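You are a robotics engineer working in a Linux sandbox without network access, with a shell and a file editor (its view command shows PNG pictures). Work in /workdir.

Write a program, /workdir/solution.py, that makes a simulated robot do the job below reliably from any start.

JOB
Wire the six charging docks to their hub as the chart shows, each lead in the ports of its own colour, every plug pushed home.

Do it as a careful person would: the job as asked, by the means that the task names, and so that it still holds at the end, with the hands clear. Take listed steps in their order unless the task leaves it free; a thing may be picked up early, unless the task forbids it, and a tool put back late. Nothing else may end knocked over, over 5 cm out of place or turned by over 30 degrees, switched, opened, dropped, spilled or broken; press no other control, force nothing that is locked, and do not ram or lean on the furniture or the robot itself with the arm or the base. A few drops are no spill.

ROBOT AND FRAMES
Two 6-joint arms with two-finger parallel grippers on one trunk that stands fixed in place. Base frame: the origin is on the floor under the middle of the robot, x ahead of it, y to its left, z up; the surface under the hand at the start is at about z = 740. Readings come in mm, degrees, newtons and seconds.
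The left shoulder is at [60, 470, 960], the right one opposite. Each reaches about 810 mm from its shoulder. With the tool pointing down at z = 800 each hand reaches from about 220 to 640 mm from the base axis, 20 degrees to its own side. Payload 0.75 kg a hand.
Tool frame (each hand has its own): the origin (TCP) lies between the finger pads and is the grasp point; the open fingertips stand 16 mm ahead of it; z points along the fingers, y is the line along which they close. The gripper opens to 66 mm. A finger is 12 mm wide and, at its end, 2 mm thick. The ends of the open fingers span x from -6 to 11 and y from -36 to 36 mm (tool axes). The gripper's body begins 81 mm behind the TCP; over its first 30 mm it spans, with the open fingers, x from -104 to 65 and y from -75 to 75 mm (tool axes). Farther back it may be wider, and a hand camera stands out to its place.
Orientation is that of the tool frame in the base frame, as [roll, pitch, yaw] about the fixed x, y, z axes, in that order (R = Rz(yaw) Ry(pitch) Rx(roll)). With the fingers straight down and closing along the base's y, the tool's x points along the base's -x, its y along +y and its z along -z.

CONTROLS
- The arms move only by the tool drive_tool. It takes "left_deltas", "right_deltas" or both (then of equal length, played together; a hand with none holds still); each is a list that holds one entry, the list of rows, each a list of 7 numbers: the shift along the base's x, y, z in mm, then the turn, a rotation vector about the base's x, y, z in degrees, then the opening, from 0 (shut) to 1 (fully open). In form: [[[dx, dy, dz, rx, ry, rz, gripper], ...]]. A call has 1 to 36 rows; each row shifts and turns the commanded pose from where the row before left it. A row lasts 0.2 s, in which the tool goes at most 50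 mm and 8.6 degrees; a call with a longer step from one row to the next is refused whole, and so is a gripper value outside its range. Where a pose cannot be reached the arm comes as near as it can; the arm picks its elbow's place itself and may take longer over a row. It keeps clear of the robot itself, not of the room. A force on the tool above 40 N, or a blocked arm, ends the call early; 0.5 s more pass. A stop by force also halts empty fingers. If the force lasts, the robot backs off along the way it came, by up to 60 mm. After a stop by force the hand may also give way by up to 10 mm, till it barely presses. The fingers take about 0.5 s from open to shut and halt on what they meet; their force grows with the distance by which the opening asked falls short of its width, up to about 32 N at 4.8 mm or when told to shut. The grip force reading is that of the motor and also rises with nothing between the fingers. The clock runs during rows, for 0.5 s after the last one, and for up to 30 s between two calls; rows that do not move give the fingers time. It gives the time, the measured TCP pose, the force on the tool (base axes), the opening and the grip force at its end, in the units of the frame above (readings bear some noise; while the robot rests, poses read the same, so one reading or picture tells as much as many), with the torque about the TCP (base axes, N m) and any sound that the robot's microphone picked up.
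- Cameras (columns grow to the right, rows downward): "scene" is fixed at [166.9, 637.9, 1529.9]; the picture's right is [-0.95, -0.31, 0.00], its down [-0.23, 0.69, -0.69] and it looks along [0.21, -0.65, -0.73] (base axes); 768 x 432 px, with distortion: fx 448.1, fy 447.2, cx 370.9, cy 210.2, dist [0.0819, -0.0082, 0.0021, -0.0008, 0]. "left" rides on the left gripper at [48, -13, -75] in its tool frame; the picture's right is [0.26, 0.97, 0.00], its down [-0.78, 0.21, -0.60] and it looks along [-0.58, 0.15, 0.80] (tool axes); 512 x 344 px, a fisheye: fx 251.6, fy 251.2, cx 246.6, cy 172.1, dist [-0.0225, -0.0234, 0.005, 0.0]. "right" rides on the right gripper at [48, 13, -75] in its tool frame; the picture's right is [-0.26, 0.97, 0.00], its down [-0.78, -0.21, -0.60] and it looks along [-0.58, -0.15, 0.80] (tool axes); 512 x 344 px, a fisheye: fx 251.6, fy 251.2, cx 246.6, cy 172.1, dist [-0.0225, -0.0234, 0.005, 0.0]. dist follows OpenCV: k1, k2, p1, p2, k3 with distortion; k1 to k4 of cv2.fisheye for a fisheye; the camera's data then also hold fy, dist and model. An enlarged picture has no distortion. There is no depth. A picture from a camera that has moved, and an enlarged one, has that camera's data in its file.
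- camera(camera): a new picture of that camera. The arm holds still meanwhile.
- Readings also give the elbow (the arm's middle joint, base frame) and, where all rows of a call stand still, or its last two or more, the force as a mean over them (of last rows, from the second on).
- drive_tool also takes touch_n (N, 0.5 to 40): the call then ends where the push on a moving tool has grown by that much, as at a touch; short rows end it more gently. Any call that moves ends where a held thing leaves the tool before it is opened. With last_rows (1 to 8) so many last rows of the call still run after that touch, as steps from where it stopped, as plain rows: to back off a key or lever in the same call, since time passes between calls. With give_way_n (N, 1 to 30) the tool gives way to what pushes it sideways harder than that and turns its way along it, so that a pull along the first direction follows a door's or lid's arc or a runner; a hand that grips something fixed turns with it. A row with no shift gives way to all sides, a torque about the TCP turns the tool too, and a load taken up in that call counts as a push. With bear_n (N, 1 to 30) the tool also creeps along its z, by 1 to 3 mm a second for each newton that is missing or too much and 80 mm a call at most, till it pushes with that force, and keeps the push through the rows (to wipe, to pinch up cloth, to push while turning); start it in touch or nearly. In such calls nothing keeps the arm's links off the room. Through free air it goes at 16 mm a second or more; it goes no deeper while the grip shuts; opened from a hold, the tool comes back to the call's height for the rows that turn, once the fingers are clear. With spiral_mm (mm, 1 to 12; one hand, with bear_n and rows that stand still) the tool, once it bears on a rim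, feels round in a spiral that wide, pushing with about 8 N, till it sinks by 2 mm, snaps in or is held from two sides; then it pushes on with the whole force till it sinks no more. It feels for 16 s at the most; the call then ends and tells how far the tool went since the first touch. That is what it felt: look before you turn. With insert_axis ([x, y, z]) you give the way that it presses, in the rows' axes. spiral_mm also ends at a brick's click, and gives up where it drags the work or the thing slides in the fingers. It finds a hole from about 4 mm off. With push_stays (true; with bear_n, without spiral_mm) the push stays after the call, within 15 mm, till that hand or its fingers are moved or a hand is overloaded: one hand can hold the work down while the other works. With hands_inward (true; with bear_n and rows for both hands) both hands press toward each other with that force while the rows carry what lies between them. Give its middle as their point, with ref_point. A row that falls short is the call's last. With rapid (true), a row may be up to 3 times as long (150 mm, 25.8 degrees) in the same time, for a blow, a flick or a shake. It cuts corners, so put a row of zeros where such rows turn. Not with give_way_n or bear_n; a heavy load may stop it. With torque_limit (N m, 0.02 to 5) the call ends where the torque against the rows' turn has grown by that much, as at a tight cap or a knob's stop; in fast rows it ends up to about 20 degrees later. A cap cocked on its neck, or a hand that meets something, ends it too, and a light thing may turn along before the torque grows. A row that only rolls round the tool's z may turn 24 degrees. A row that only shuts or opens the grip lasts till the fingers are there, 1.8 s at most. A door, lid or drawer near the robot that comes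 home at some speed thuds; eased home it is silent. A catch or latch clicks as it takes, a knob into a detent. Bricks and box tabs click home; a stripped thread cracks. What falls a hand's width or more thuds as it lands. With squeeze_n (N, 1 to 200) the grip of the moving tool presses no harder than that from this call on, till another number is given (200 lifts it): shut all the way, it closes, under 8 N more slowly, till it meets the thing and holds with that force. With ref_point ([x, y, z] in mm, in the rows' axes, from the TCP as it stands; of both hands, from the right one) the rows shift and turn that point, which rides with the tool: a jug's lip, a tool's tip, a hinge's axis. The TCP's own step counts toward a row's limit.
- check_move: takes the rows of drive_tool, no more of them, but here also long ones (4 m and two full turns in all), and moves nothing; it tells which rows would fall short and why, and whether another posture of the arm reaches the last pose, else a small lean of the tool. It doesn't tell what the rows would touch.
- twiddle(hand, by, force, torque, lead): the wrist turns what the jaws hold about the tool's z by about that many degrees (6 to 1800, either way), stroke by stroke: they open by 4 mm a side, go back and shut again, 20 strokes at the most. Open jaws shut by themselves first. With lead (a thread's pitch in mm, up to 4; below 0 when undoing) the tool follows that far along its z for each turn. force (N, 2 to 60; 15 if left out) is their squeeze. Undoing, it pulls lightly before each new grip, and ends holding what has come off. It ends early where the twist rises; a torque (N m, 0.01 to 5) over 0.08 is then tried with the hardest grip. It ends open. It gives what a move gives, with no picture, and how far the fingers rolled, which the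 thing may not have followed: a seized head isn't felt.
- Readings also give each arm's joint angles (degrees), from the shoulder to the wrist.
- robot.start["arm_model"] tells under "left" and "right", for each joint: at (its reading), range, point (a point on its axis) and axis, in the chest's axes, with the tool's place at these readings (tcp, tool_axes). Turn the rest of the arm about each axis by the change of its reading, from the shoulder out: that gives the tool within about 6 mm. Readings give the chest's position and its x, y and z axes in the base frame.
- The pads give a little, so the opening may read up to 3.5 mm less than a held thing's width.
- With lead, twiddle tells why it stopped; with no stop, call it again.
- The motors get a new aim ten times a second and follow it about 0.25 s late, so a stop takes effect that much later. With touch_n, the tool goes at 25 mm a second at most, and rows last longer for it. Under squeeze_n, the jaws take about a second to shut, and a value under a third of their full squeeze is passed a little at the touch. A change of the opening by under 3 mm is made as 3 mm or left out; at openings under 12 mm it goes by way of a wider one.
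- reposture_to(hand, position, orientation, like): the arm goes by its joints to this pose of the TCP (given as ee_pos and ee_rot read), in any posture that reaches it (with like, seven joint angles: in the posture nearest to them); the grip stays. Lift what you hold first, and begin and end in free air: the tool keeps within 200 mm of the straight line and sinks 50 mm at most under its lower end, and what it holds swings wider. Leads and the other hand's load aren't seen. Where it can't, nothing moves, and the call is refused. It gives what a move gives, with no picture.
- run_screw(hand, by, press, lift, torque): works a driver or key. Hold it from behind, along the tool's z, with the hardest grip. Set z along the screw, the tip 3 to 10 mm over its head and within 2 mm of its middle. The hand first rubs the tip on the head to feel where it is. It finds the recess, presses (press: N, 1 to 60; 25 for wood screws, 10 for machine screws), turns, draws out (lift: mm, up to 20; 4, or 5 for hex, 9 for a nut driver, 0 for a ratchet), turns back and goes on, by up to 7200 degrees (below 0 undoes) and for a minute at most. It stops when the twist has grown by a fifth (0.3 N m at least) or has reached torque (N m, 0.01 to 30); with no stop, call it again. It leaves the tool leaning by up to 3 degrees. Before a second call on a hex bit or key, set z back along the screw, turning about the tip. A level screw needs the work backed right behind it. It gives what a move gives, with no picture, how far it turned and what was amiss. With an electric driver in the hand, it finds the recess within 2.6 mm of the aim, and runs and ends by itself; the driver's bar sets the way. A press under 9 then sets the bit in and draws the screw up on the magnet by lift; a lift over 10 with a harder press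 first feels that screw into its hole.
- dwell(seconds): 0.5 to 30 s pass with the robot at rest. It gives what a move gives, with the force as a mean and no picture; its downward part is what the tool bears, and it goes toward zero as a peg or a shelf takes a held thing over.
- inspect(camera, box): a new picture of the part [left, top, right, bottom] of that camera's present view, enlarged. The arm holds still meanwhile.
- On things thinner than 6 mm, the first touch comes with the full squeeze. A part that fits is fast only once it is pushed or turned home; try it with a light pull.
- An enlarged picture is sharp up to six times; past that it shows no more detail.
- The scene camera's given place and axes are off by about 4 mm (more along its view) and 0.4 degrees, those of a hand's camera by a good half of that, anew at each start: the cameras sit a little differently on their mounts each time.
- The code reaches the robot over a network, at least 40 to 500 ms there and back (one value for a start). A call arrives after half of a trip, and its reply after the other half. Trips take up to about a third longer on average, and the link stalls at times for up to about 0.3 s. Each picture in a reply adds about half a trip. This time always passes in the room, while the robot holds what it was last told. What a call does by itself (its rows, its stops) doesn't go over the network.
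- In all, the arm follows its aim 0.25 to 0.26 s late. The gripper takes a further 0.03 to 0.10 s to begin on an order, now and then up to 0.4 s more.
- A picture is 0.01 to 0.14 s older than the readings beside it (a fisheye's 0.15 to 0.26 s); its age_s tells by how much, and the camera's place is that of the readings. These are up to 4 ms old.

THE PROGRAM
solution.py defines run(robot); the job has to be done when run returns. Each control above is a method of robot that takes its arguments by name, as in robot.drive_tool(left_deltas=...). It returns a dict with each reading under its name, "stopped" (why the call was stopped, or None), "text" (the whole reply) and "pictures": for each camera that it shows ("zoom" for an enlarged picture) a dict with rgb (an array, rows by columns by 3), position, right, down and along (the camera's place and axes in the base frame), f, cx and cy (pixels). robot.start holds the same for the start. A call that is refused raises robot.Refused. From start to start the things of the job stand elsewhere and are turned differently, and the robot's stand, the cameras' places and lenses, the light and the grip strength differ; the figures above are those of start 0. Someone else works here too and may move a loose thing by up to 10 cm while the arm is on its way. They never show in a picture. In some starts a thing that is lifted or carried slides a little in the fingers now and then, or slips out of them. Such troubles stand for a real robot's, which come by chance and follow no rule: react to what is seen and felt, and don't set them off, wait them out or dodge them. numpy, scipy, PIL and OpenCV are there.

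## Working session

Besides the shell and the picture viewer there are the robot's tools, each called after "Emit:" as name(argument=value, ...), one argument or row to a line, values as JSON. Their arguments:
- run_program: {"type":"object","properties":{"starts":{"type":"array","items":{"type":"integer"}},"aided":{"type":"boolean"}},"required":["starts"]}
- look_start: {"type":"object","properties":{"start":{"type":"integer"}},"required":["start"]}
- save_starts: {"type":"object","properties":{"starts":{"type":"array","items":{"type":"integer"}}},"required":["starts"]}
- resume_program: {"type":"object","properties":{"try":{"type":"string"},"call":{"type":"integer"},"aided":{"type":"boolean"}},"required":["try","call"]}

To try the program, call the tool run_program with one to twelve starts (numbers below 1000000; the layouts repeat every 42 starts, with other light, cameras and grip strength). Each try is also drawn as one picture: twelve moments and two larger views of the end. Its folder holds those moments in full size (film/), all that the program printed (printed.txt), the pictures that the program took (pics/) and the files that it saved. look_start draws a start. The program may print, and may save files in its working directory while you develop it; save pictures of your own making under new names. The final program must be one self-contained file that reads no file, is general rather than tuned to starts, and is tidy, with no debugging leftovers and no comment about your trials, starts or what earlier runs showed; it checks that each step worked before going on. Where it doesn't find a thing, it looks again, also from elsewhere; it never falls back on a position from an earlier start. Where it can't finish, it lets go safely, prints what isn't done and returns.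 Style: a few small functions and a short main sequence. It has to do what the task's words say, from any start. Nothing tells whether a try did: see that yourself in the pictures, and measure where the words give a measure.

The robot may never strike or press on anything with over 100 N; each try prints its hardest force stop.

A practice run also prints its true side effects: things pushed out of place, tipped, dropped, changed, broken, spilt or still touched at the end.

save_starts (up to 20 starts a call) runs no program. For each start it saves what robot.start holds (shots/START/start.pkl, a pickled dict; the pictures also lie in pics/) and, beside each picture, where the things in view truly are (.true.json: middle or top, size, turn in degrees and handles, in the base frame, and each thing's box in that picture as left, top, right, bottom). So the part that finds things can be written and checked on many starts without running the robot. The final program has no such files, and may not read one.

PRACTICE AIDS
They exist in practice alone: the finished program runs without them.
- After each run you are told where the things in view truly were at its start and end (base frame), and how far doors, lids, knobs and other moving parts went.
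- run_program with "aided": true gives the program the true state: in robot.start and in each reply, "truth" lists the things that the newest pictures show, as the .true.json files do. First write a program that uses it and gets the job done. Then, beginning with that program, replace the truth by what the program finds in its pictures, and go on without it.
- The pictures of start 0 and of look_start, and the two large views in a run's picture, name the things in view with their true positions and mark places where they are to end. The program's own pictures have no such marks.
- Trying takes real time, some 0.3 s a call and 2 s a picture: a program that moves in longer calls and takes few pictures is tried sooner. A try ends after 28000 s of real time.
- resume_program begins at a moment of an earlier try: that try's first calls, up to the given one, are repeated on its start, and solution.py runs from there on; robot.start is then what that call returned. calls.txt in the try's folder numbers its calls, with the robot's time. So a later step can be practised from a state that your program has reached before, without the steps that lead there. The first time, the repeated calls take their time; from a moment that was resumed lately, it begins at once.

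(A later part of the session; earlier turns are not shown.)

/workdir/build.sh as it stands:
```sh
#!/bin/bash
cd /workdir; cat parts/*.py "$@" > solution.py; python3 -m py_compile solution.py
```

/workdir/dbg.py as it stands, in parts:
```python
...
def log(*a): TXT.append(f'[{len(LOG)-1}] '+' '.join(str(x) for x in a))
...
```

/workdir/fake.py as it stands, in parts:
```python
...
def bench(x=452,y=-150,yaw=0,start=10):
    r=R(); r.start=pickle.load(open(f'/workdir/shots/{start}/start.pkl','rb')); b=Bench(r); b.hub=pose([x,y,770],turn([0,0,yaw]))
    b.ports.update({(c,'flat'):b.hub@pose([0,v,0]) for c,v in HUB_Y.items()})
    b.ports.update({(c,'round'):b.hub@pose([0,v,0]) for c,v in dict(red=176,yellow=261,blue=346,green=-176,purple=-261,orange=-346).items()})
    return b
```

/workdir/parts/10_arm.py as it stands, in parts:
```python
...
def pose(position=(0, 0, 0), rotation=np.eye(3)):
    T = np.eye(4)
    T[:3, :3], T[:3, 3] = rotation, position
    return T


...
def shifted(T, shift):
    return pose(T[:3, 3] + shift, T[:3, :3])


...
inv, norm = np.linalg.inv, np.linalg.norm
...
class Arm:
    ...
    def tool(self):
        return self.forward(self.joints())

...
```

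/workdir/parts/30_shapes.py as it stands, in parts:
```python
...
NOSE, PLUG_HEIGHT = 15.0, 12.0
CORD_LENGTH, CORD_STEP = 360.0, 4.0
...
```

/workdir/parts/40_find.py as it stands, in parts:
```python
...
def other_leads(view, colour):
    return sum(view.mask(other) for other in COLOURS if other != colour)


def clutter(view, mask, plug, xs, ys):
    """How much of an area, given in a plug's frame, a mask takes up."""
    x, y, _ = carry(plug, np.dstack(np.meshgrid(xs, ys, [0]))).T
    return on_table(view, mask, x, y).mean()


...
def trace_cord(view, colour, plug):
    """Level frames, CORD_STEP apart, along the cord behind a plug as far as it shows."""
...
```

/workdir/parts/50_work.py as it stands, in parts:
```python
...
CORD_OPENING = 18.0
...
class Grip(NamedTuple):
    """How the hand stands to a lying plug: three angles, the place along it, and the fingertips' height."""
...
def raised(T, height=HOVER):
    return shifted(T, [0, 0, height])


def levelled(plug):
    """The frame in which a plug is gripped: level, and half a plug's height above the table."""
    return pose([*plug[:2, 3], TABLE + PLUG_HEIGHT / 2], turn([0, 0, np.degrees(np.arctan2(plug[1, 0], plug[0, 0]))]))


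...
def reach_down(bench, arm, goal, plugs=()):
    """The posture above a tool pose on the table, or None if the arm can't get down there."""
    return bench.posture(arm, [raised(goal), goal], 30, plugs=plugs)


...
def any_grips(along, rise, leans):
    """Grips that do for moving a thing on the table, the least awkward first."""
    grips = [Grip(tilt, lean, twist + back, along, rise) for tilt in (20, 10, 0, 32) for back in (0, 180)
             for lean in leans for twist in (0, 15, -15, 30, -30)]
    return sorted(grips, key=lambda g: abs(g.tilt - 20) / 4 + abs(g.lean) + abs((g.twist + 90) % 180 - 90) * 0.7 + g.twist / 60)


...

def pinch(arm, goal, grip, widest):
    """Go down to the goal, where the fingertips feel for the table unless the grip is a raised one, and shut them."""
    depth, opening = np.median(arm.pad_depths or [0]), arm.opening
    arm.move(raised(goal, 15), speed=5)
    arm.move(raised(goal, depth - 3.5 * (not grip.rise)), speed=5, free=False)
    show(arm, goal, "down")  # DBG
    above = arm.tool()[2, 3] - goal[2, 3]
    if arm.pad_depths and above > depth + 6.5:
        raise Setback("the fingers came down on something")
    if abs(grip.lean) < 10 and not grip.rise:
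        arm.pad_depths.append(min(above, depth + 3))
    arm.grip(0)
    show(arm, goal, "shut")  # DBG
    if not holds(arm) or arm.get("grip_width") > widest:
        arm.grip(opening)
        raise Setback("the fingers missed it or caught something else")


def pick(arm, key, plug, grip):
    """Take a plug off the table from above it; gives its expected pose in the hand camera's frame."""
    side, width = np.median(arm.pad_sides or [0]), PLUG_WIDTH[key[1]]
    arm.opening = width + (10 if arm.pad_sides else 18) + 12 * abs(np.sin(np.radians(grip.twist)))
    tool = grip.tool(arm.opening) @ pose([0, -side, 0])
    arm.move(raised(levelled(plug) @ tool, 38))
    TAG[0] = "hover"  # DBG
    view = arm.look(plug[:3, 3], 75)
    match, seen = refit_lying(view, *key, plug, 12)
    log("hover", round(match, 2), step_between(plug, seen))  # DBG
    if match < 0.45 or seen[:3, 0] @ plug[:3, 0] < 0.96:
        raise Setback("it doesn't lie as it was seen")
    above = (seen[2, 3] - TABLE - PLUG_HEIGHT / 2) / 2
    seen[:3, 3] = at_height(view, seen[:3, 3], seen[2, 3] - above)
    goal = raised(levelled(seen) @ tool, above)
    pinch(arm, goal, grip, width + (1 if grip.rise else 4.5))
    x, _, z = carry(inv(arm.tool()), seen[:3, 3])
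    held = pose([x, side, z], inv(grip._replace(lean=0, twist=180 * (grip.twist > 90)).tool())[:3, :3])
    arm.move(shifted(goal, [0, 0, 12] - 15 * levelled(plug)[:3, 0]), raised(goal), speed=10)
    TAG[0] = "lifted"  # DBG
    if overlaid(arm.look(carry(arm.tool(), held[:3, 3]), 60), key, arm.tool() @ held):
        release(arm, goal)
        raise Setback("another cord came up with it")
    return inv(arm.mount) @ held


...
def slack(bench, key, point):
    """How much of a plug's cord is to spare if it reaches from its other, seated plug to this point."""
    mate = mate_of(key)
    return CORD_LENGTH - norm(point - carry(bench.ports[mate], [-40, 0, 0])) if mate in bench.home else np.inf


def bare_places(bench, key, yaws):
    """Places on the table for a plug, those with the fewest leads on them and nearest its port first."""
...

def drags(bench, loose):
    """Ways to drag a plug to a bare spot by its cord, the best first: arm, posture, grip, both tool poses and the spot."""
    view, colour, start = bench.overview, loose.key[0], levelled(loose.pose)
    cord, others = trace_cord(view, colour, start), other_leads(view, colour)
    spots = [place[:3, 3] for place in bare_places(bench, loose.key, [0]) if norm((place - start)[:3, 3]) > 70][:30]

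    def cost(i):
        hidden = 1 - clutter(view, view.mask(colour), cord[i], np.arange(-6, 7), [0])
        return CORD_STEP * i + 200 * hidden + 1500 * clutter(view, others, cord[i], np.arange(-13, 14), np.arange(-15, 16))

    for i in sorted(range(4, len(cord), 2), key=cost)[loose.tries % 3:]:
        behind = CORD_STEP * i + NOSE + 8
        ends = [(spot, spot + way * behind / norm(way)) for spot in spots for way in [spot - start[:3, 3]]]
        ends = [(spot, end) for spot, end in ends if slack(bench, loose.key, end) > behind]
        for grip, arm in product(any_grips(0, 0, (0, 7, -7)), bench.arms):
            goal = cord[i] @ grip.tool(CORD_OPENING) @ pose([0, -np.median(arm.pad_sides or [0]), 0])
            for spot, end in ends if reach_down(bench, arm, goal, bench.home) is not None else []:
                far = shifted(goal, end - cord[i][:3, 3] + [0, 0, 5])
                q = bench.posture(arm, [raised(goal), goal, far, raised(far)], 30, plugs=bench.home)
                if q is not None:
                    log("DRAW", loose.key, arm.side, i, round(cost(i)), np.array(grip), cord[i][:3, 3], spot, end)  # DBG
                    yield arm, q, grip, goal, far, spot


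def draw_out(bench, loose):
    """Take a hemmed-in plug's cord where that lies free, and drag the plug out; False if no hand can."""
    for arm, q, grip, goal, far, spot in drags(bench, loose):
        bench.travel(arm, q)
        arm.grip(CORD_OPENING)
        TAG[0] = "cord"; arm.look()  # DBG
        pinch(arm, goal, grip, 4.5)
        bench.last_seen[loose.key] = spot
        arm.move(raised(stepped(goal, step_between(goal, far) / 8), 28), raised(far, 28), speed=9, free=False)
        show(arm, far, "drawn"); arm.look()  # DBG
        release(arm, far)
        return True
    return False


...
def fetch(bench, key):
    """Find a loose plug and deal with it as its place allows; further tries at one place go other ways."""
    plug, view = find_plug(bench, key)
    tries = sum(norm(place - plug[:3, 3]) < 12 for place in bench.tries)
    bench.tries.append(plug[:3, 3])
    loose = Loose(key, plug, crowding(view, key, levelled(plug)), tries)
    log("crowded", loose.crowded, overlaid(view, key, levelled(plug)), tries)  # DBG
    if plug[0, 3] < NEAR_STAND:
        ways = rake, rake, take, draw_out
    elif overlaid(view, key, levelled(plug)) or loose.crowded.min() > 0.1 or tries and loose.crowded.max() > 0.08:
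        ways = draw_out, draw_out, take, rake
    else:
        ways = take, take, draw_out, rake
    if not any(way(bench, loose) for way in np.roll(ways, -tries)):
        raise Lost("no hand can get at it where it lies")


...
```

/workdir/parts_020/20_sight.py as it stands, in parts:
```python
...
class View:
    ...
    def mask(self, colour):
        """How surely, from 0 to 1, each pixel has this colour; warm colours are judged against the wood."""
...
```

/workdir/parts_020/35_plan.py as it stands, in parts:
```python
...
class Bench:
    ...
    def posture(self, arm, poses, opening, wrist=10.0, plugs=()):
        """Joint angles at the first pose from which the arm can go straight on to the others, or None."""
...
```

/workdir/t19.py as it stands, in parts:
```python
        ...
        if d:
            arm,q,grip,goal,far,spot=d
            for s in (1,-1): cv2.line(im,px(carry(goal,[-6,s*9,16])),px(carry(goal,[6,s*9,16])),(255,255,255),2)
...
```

View /workdir/v/a.png

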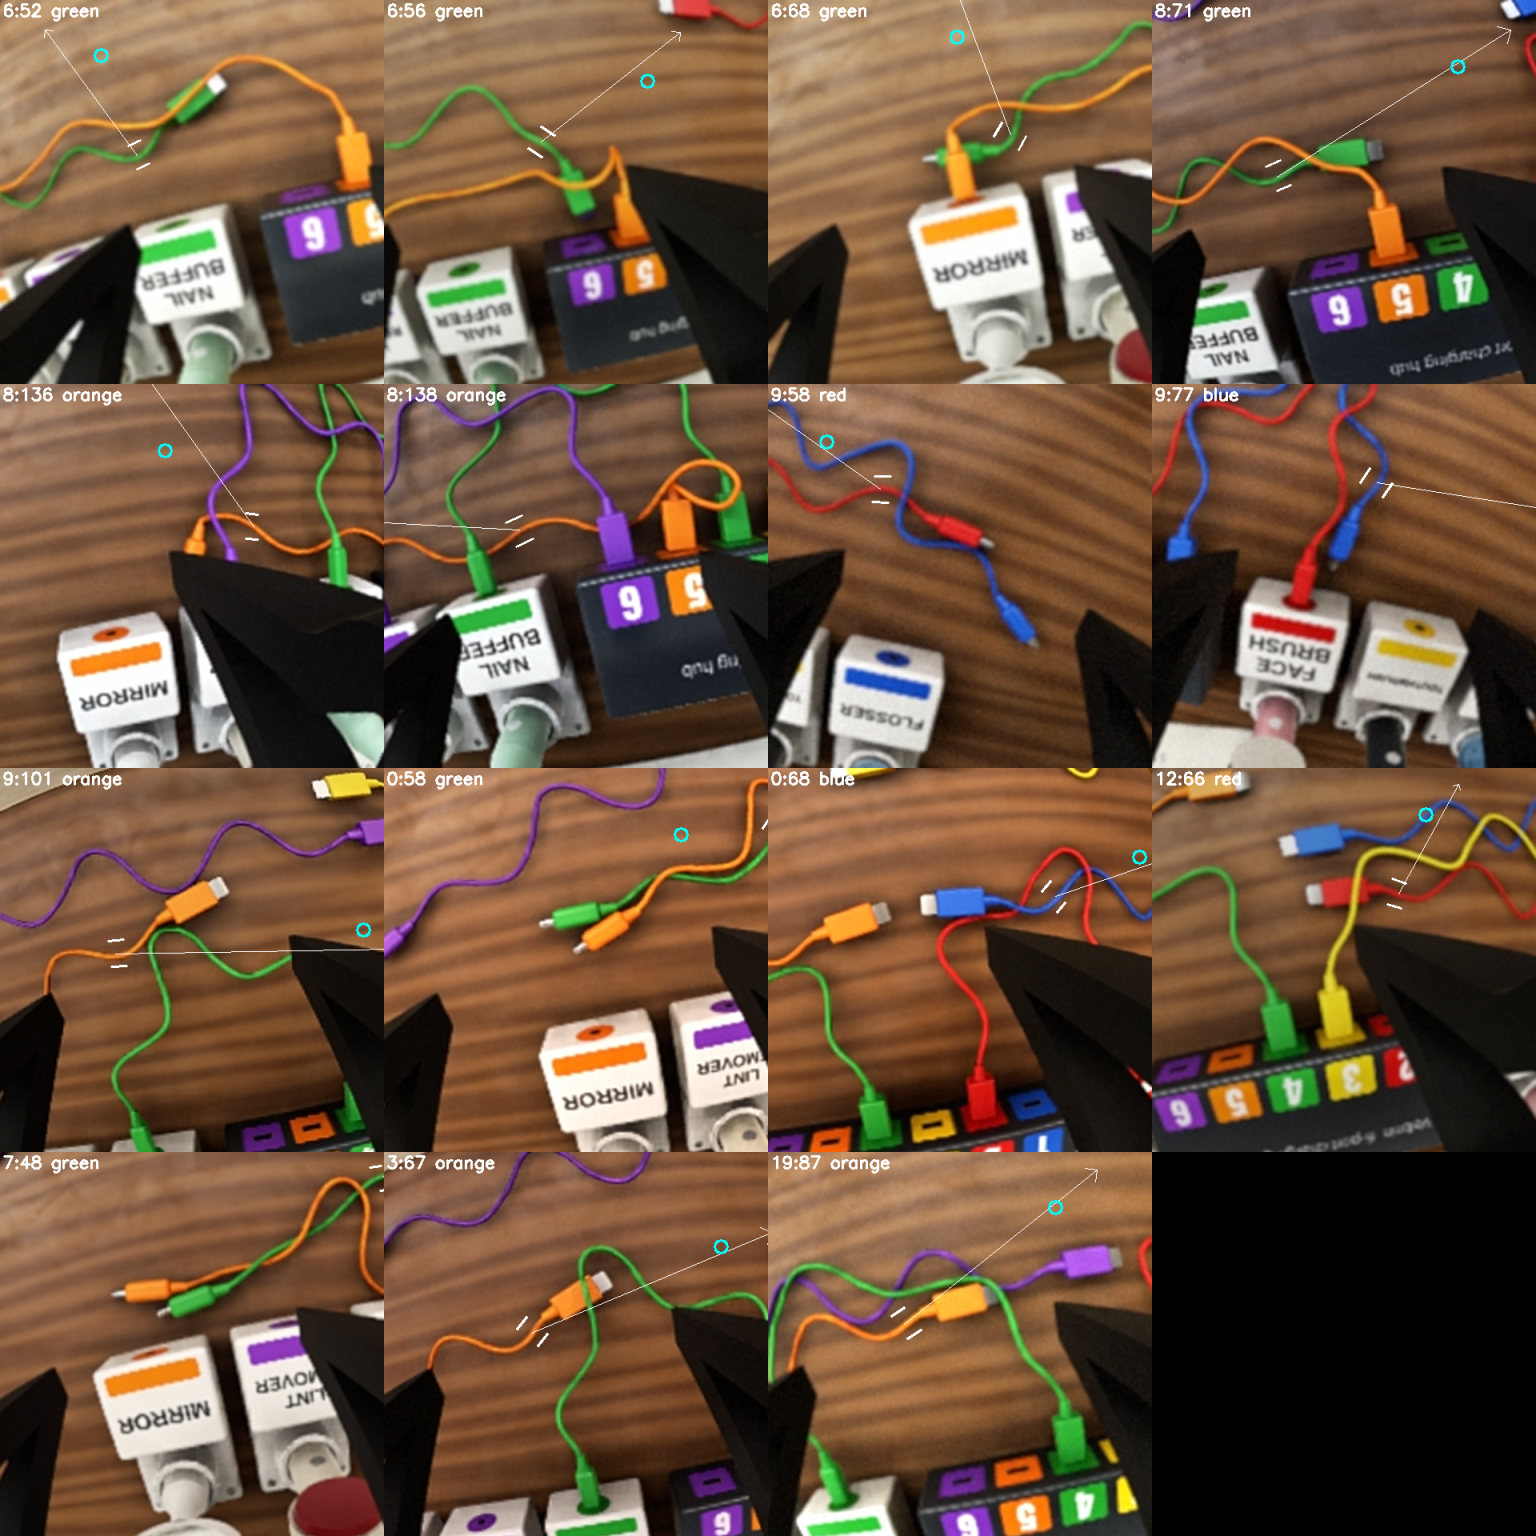

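```bash
cd /workdir && cat > ed.py <<'E'
def sub(path, old, new):
    path='parts/'+path
    s=open(path).read(); assert s.count(old)==1, (path, old, s.count(old)); open(path,'w').write(s.replace(old,new))
def between(path, a, b, new):
    path='parts/'+path
    s=open(path).read(); i=s.index(a); j=s.index(b,i); open(path,'w').write(s[:i]+new+s[j:])
A,S,H,P,F,W='10_arm.py','20_sight.py','30_shapes.py','35_plan.py','40_find.py','50_work.py'
E
python3 - <<'E'
from ed import *
between(W,"def drags(","def draw_out(",'''def drags(bench, loose):
    """Ways to drag a plug backward to a bare spot by its cord, the best first: arm, posture, both tool poses, the spot."""
    view, colour, plug = bench.overview, loose.key[0], levelled(loose.pose)
    cord, others = trace_cord(view, colour, plug), other_leads(view, colour)
    ways = [(levelled(place) - plug)[:3, 3] for place in bare_places(bench, loose.key, [0])[:40]]

    def cost(i):
        hidden = 1 - clutter(view, view.mask(colour), cord[i], np.arange(-6, 7), [0])
        return CORD_STEP * i + 200 * hidden + 1500 * clutter(view, others, cord[i], np.arange(-13, 14), np.arange(-15, 16))

    for i in sorted(range(4, len(cord), 2), key=cost)[loose.tries % 3:]:
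        behind, back = CORD_STEP * i + NOSE + 8, (cord[i] - plug)[:3, 3]
        ends = [(plug[:3, 3] + way, plug[:3, 3] + way * (1 + behind / norm(way)))
                for way in sorted(ways, key=lambda way: way @ back < 0.3 * norm(way) * norm(back)) if norm(way) > 70]
        for grip, arm in product(any_grips(0, 0, (0, 7, -7)), bench.arms):
            goal = cord[i] @ grip.tool(CORD_OPENING) @ pose([0, -np.median(arm.pad_sides or [0]), 0])
            if reach_down(bench, arm, goal, bench.home) is None:
                continue
            for spot, end in ends:
                far = shifted(goal, end - cord[i][:3, 3] + [0, 0, 5])
                q = bench.posture(arm, [raised(goal), goal, far, raised(far)], 30, plugs=bench.home)
                if q is not None and slack(bench, loose.key, end) > behind:
                    log("DRAW", loose.key, arm.side, i, round(cost(i)), np.array(grip), cord[i][:3, 3], spot, end)  # DBG
                    yield arm, q, goal, far, spot


''')
sub(W,"for arm, q, grip, goal, far, spot in drags(","for arm, q, goal, far, spot in drags(")
sub(W,"pinch(arm, goal, grip, 4.5)","pinch(arm, goal, 4.5)")
sub(W,"/ 8), 28), raised(far, 28), speed=9","/ 8), 38), raised(far, 30), speed=9")
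sub(W,'''def pinch(arm, goal, grip, widest):
    """Go down to the goal, where the fingertips feel for the table unless the grip is a raised one, and shut them."""''','''def pinch(arm, goal, widest, grip=Grip(0)):
    """Go down to the goal, where the fingertips feel for the table unless the grip is a raised one, and shut them."""''')
sub(W,"pinch(arm, goal, grip, width + (1 if grip.rise else 4.5))","pinch(arm, goal, width + (1 if grip.rise else 4.5), grip)")
sub(W," or loose.crowded.min() > 0.1 or tries and"," or tries and")
E
./build.sh dbg.py; sed -i 's/arm,q,grip,goal,far,spot=d/arm,q,goal,far,spot=d/' t19.py; python3 t19.py "{'020_start6':[52,56,68],'020_start8':[71,136],'020_start9':[58,77,101],'020_start0':[68],'020_start12':[66],'020_start3':[67],'019_start19':[87]}" | cut -c1-260
```

```text
020_start6 52 [0.   0.   0.01 0.01] True 0.1 [-1] DRAW ('green', 'flat') right 8 113 [20  0  0  0  0] [ 451.48 -245.03  746.  ] [ 372.94 -249.56  746.  ] [ 333.64 -288.04  746.  ]
020_start6 56 [0.17 0.23 0.29 0.14] True 0.1 [-1] DRAW ('green', 'flat') right 6 137 [20  0  0  0  0] [ 427.44 -154.02  746.  ] [396.81 -69.41 746.  ] [362.06 -37.77 746.  ]
020_start6 68 [0.6  0.42 0.21 0.62] True 0.1 [-1] DRAW ('green', 'round') right 4 99 [32  0  0  0  0] [ 467.61 -358.93  746.  ] [ 397.   -376.83  746.  ] [ 359.01 -368.02  746.  ]
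020_start8 71 [0.22 0.17 0.12 0.23] True 0.1 [-1] DRAW ('green', 'flat') right 6 42 [20  0  0  0  0] [ 442.48 -318.66  746.  ] [ 369.97 -308.1   746.  ] [ 328.26 -329.76  746.  ]
020_start8 136 [0. 0. 0. 0.] False 0.3 [-1] DRAW ('orange', 'round') right 12 48 [20  7 30  0  0] [ 454.32 -432.03  746.  ] [ 394.7  -456.05  746.  ] [ 327.66 -432.67  746.  ]
020_start9 58 [0.19 0.18 0.15 0.19] False 0.1 [-1] DRAW ('red', 'round') left 10 133 [20  0  0  0  0] [405.24 160.82 746.  ] [379.24 117.96 746.  ] [355.39  59.65 746.  ]
020_start9 77 [0.07 0.12 0.17 0.04] False 0.1 [-1] DRAW ('blue', 'round') left 6 57 [20  0  0  0  0] [424.06  58.07 746.  ] [403.23 167.62 746.  ] [380.61 208.82 746.  ]
020_start9 101 [0.15 0.17 0.2  0.15] False 0.1 [-1] DRAW ('orange', 'flat') right 10 40 [20  0  0  0  0] [ 365.32 -310.74  746.  ] [ 381.97 -323.2   746.  ] [ 412.12 -378.52  746.  ]
020_start0 68 [0.21 0.2  0.2  0.19] False 0.1 [-1] DRAW ('blue', 'flat') left 12 71 [20  0  0  0  0] [425.94  31.83 746.  ] [403.15 111.34 746.  ] [394.73 181.84 746.  ]
020_start12 66 [0.2  0.27 0.27 0.12] True 0.1 [-1] DRAW ('red', 'flat') left 4 222 [20  0  0  0  0] [381.03  31.97 746.  ] [328.28  64.48 746.  ] [307.46  97.46 746.  ]
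020_start3 67 [0.11 0.07 0.   0.19] True 0.1 [-1] DRAW ('orange', 'flat') right 4 16 [20  0  0  0  0] [ 385.18 -240.47  746.  ] [ 403.26 -284.41  746.  ] [ 418.84 -320.17  746.  ]
019_start19 87 [0.18 0.18 0.17 0.2 ] False 0.1 [-1] DRAW ('orange', 'flat') right 4 71 [20  0  0  0  0] [ 457.21 -198.87  746.  ] [ 379.74 -208.55  746.  ] [ 347.3 -230.2  746. ]
```

View /workdir/v/a.png

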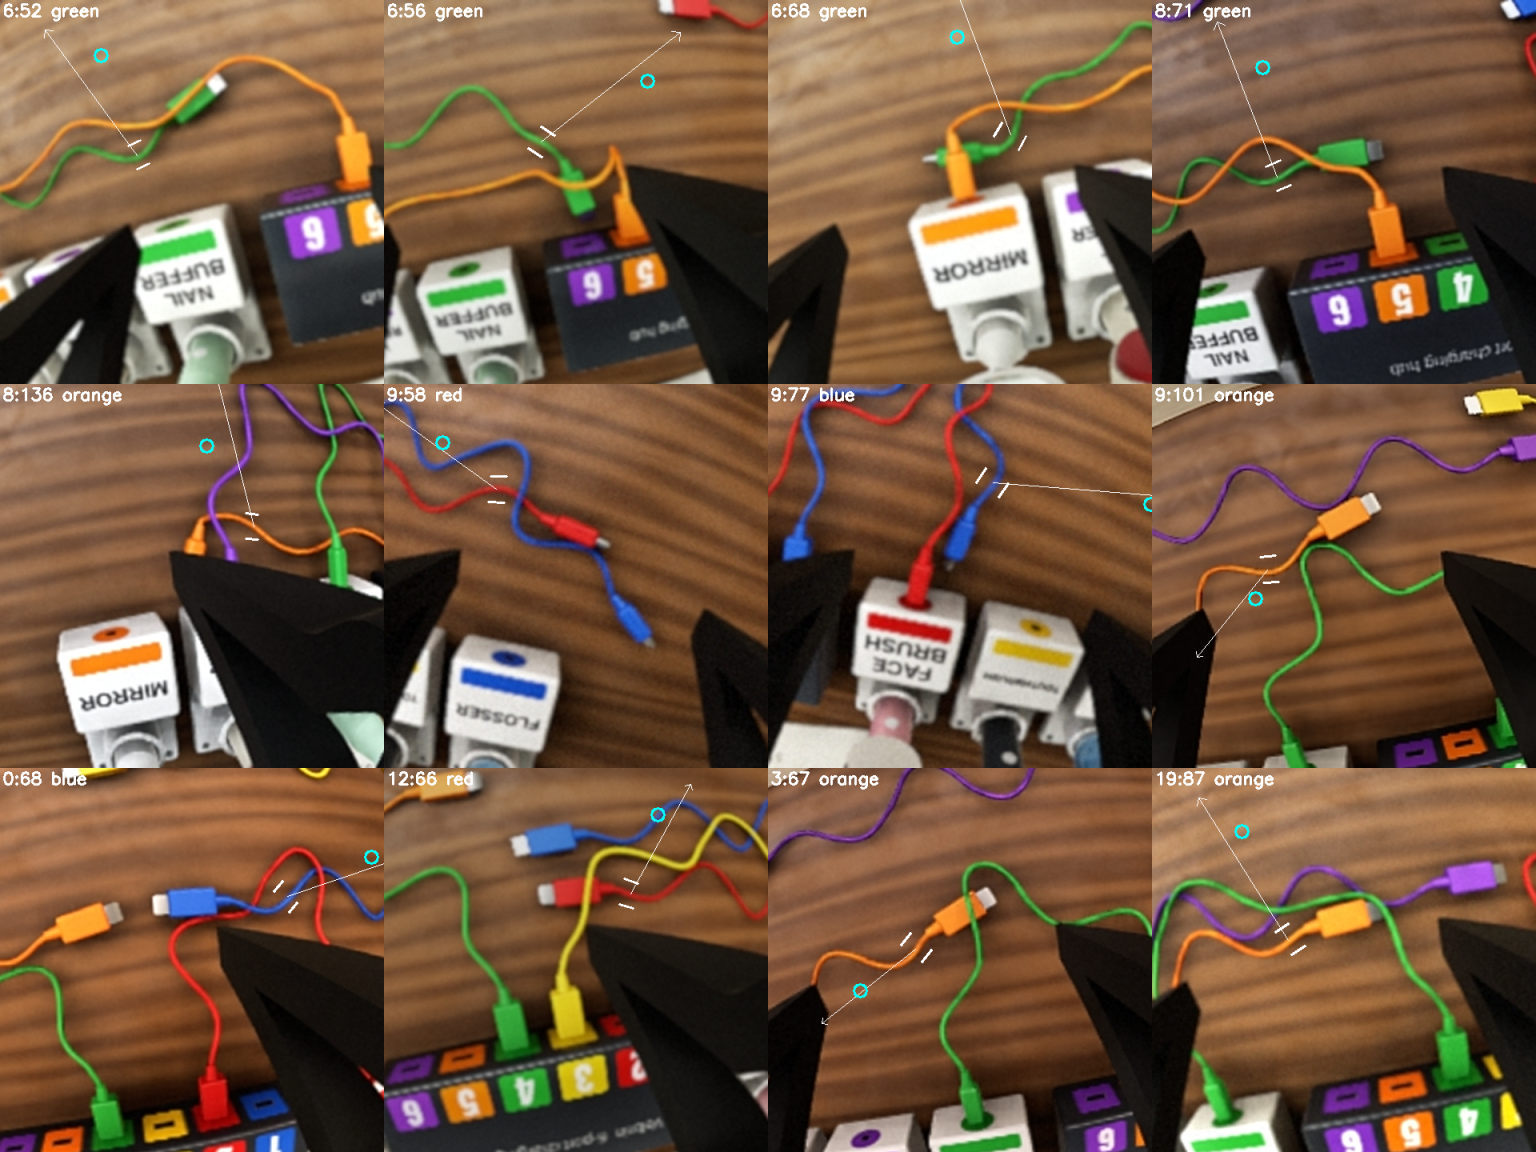

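```bash
cd /workdir && rm -rf parts_021 && cp -r parts parts_021 && ./build.sh dbg.py && wc -l solution.py
```

```text
1284 solution.py
```

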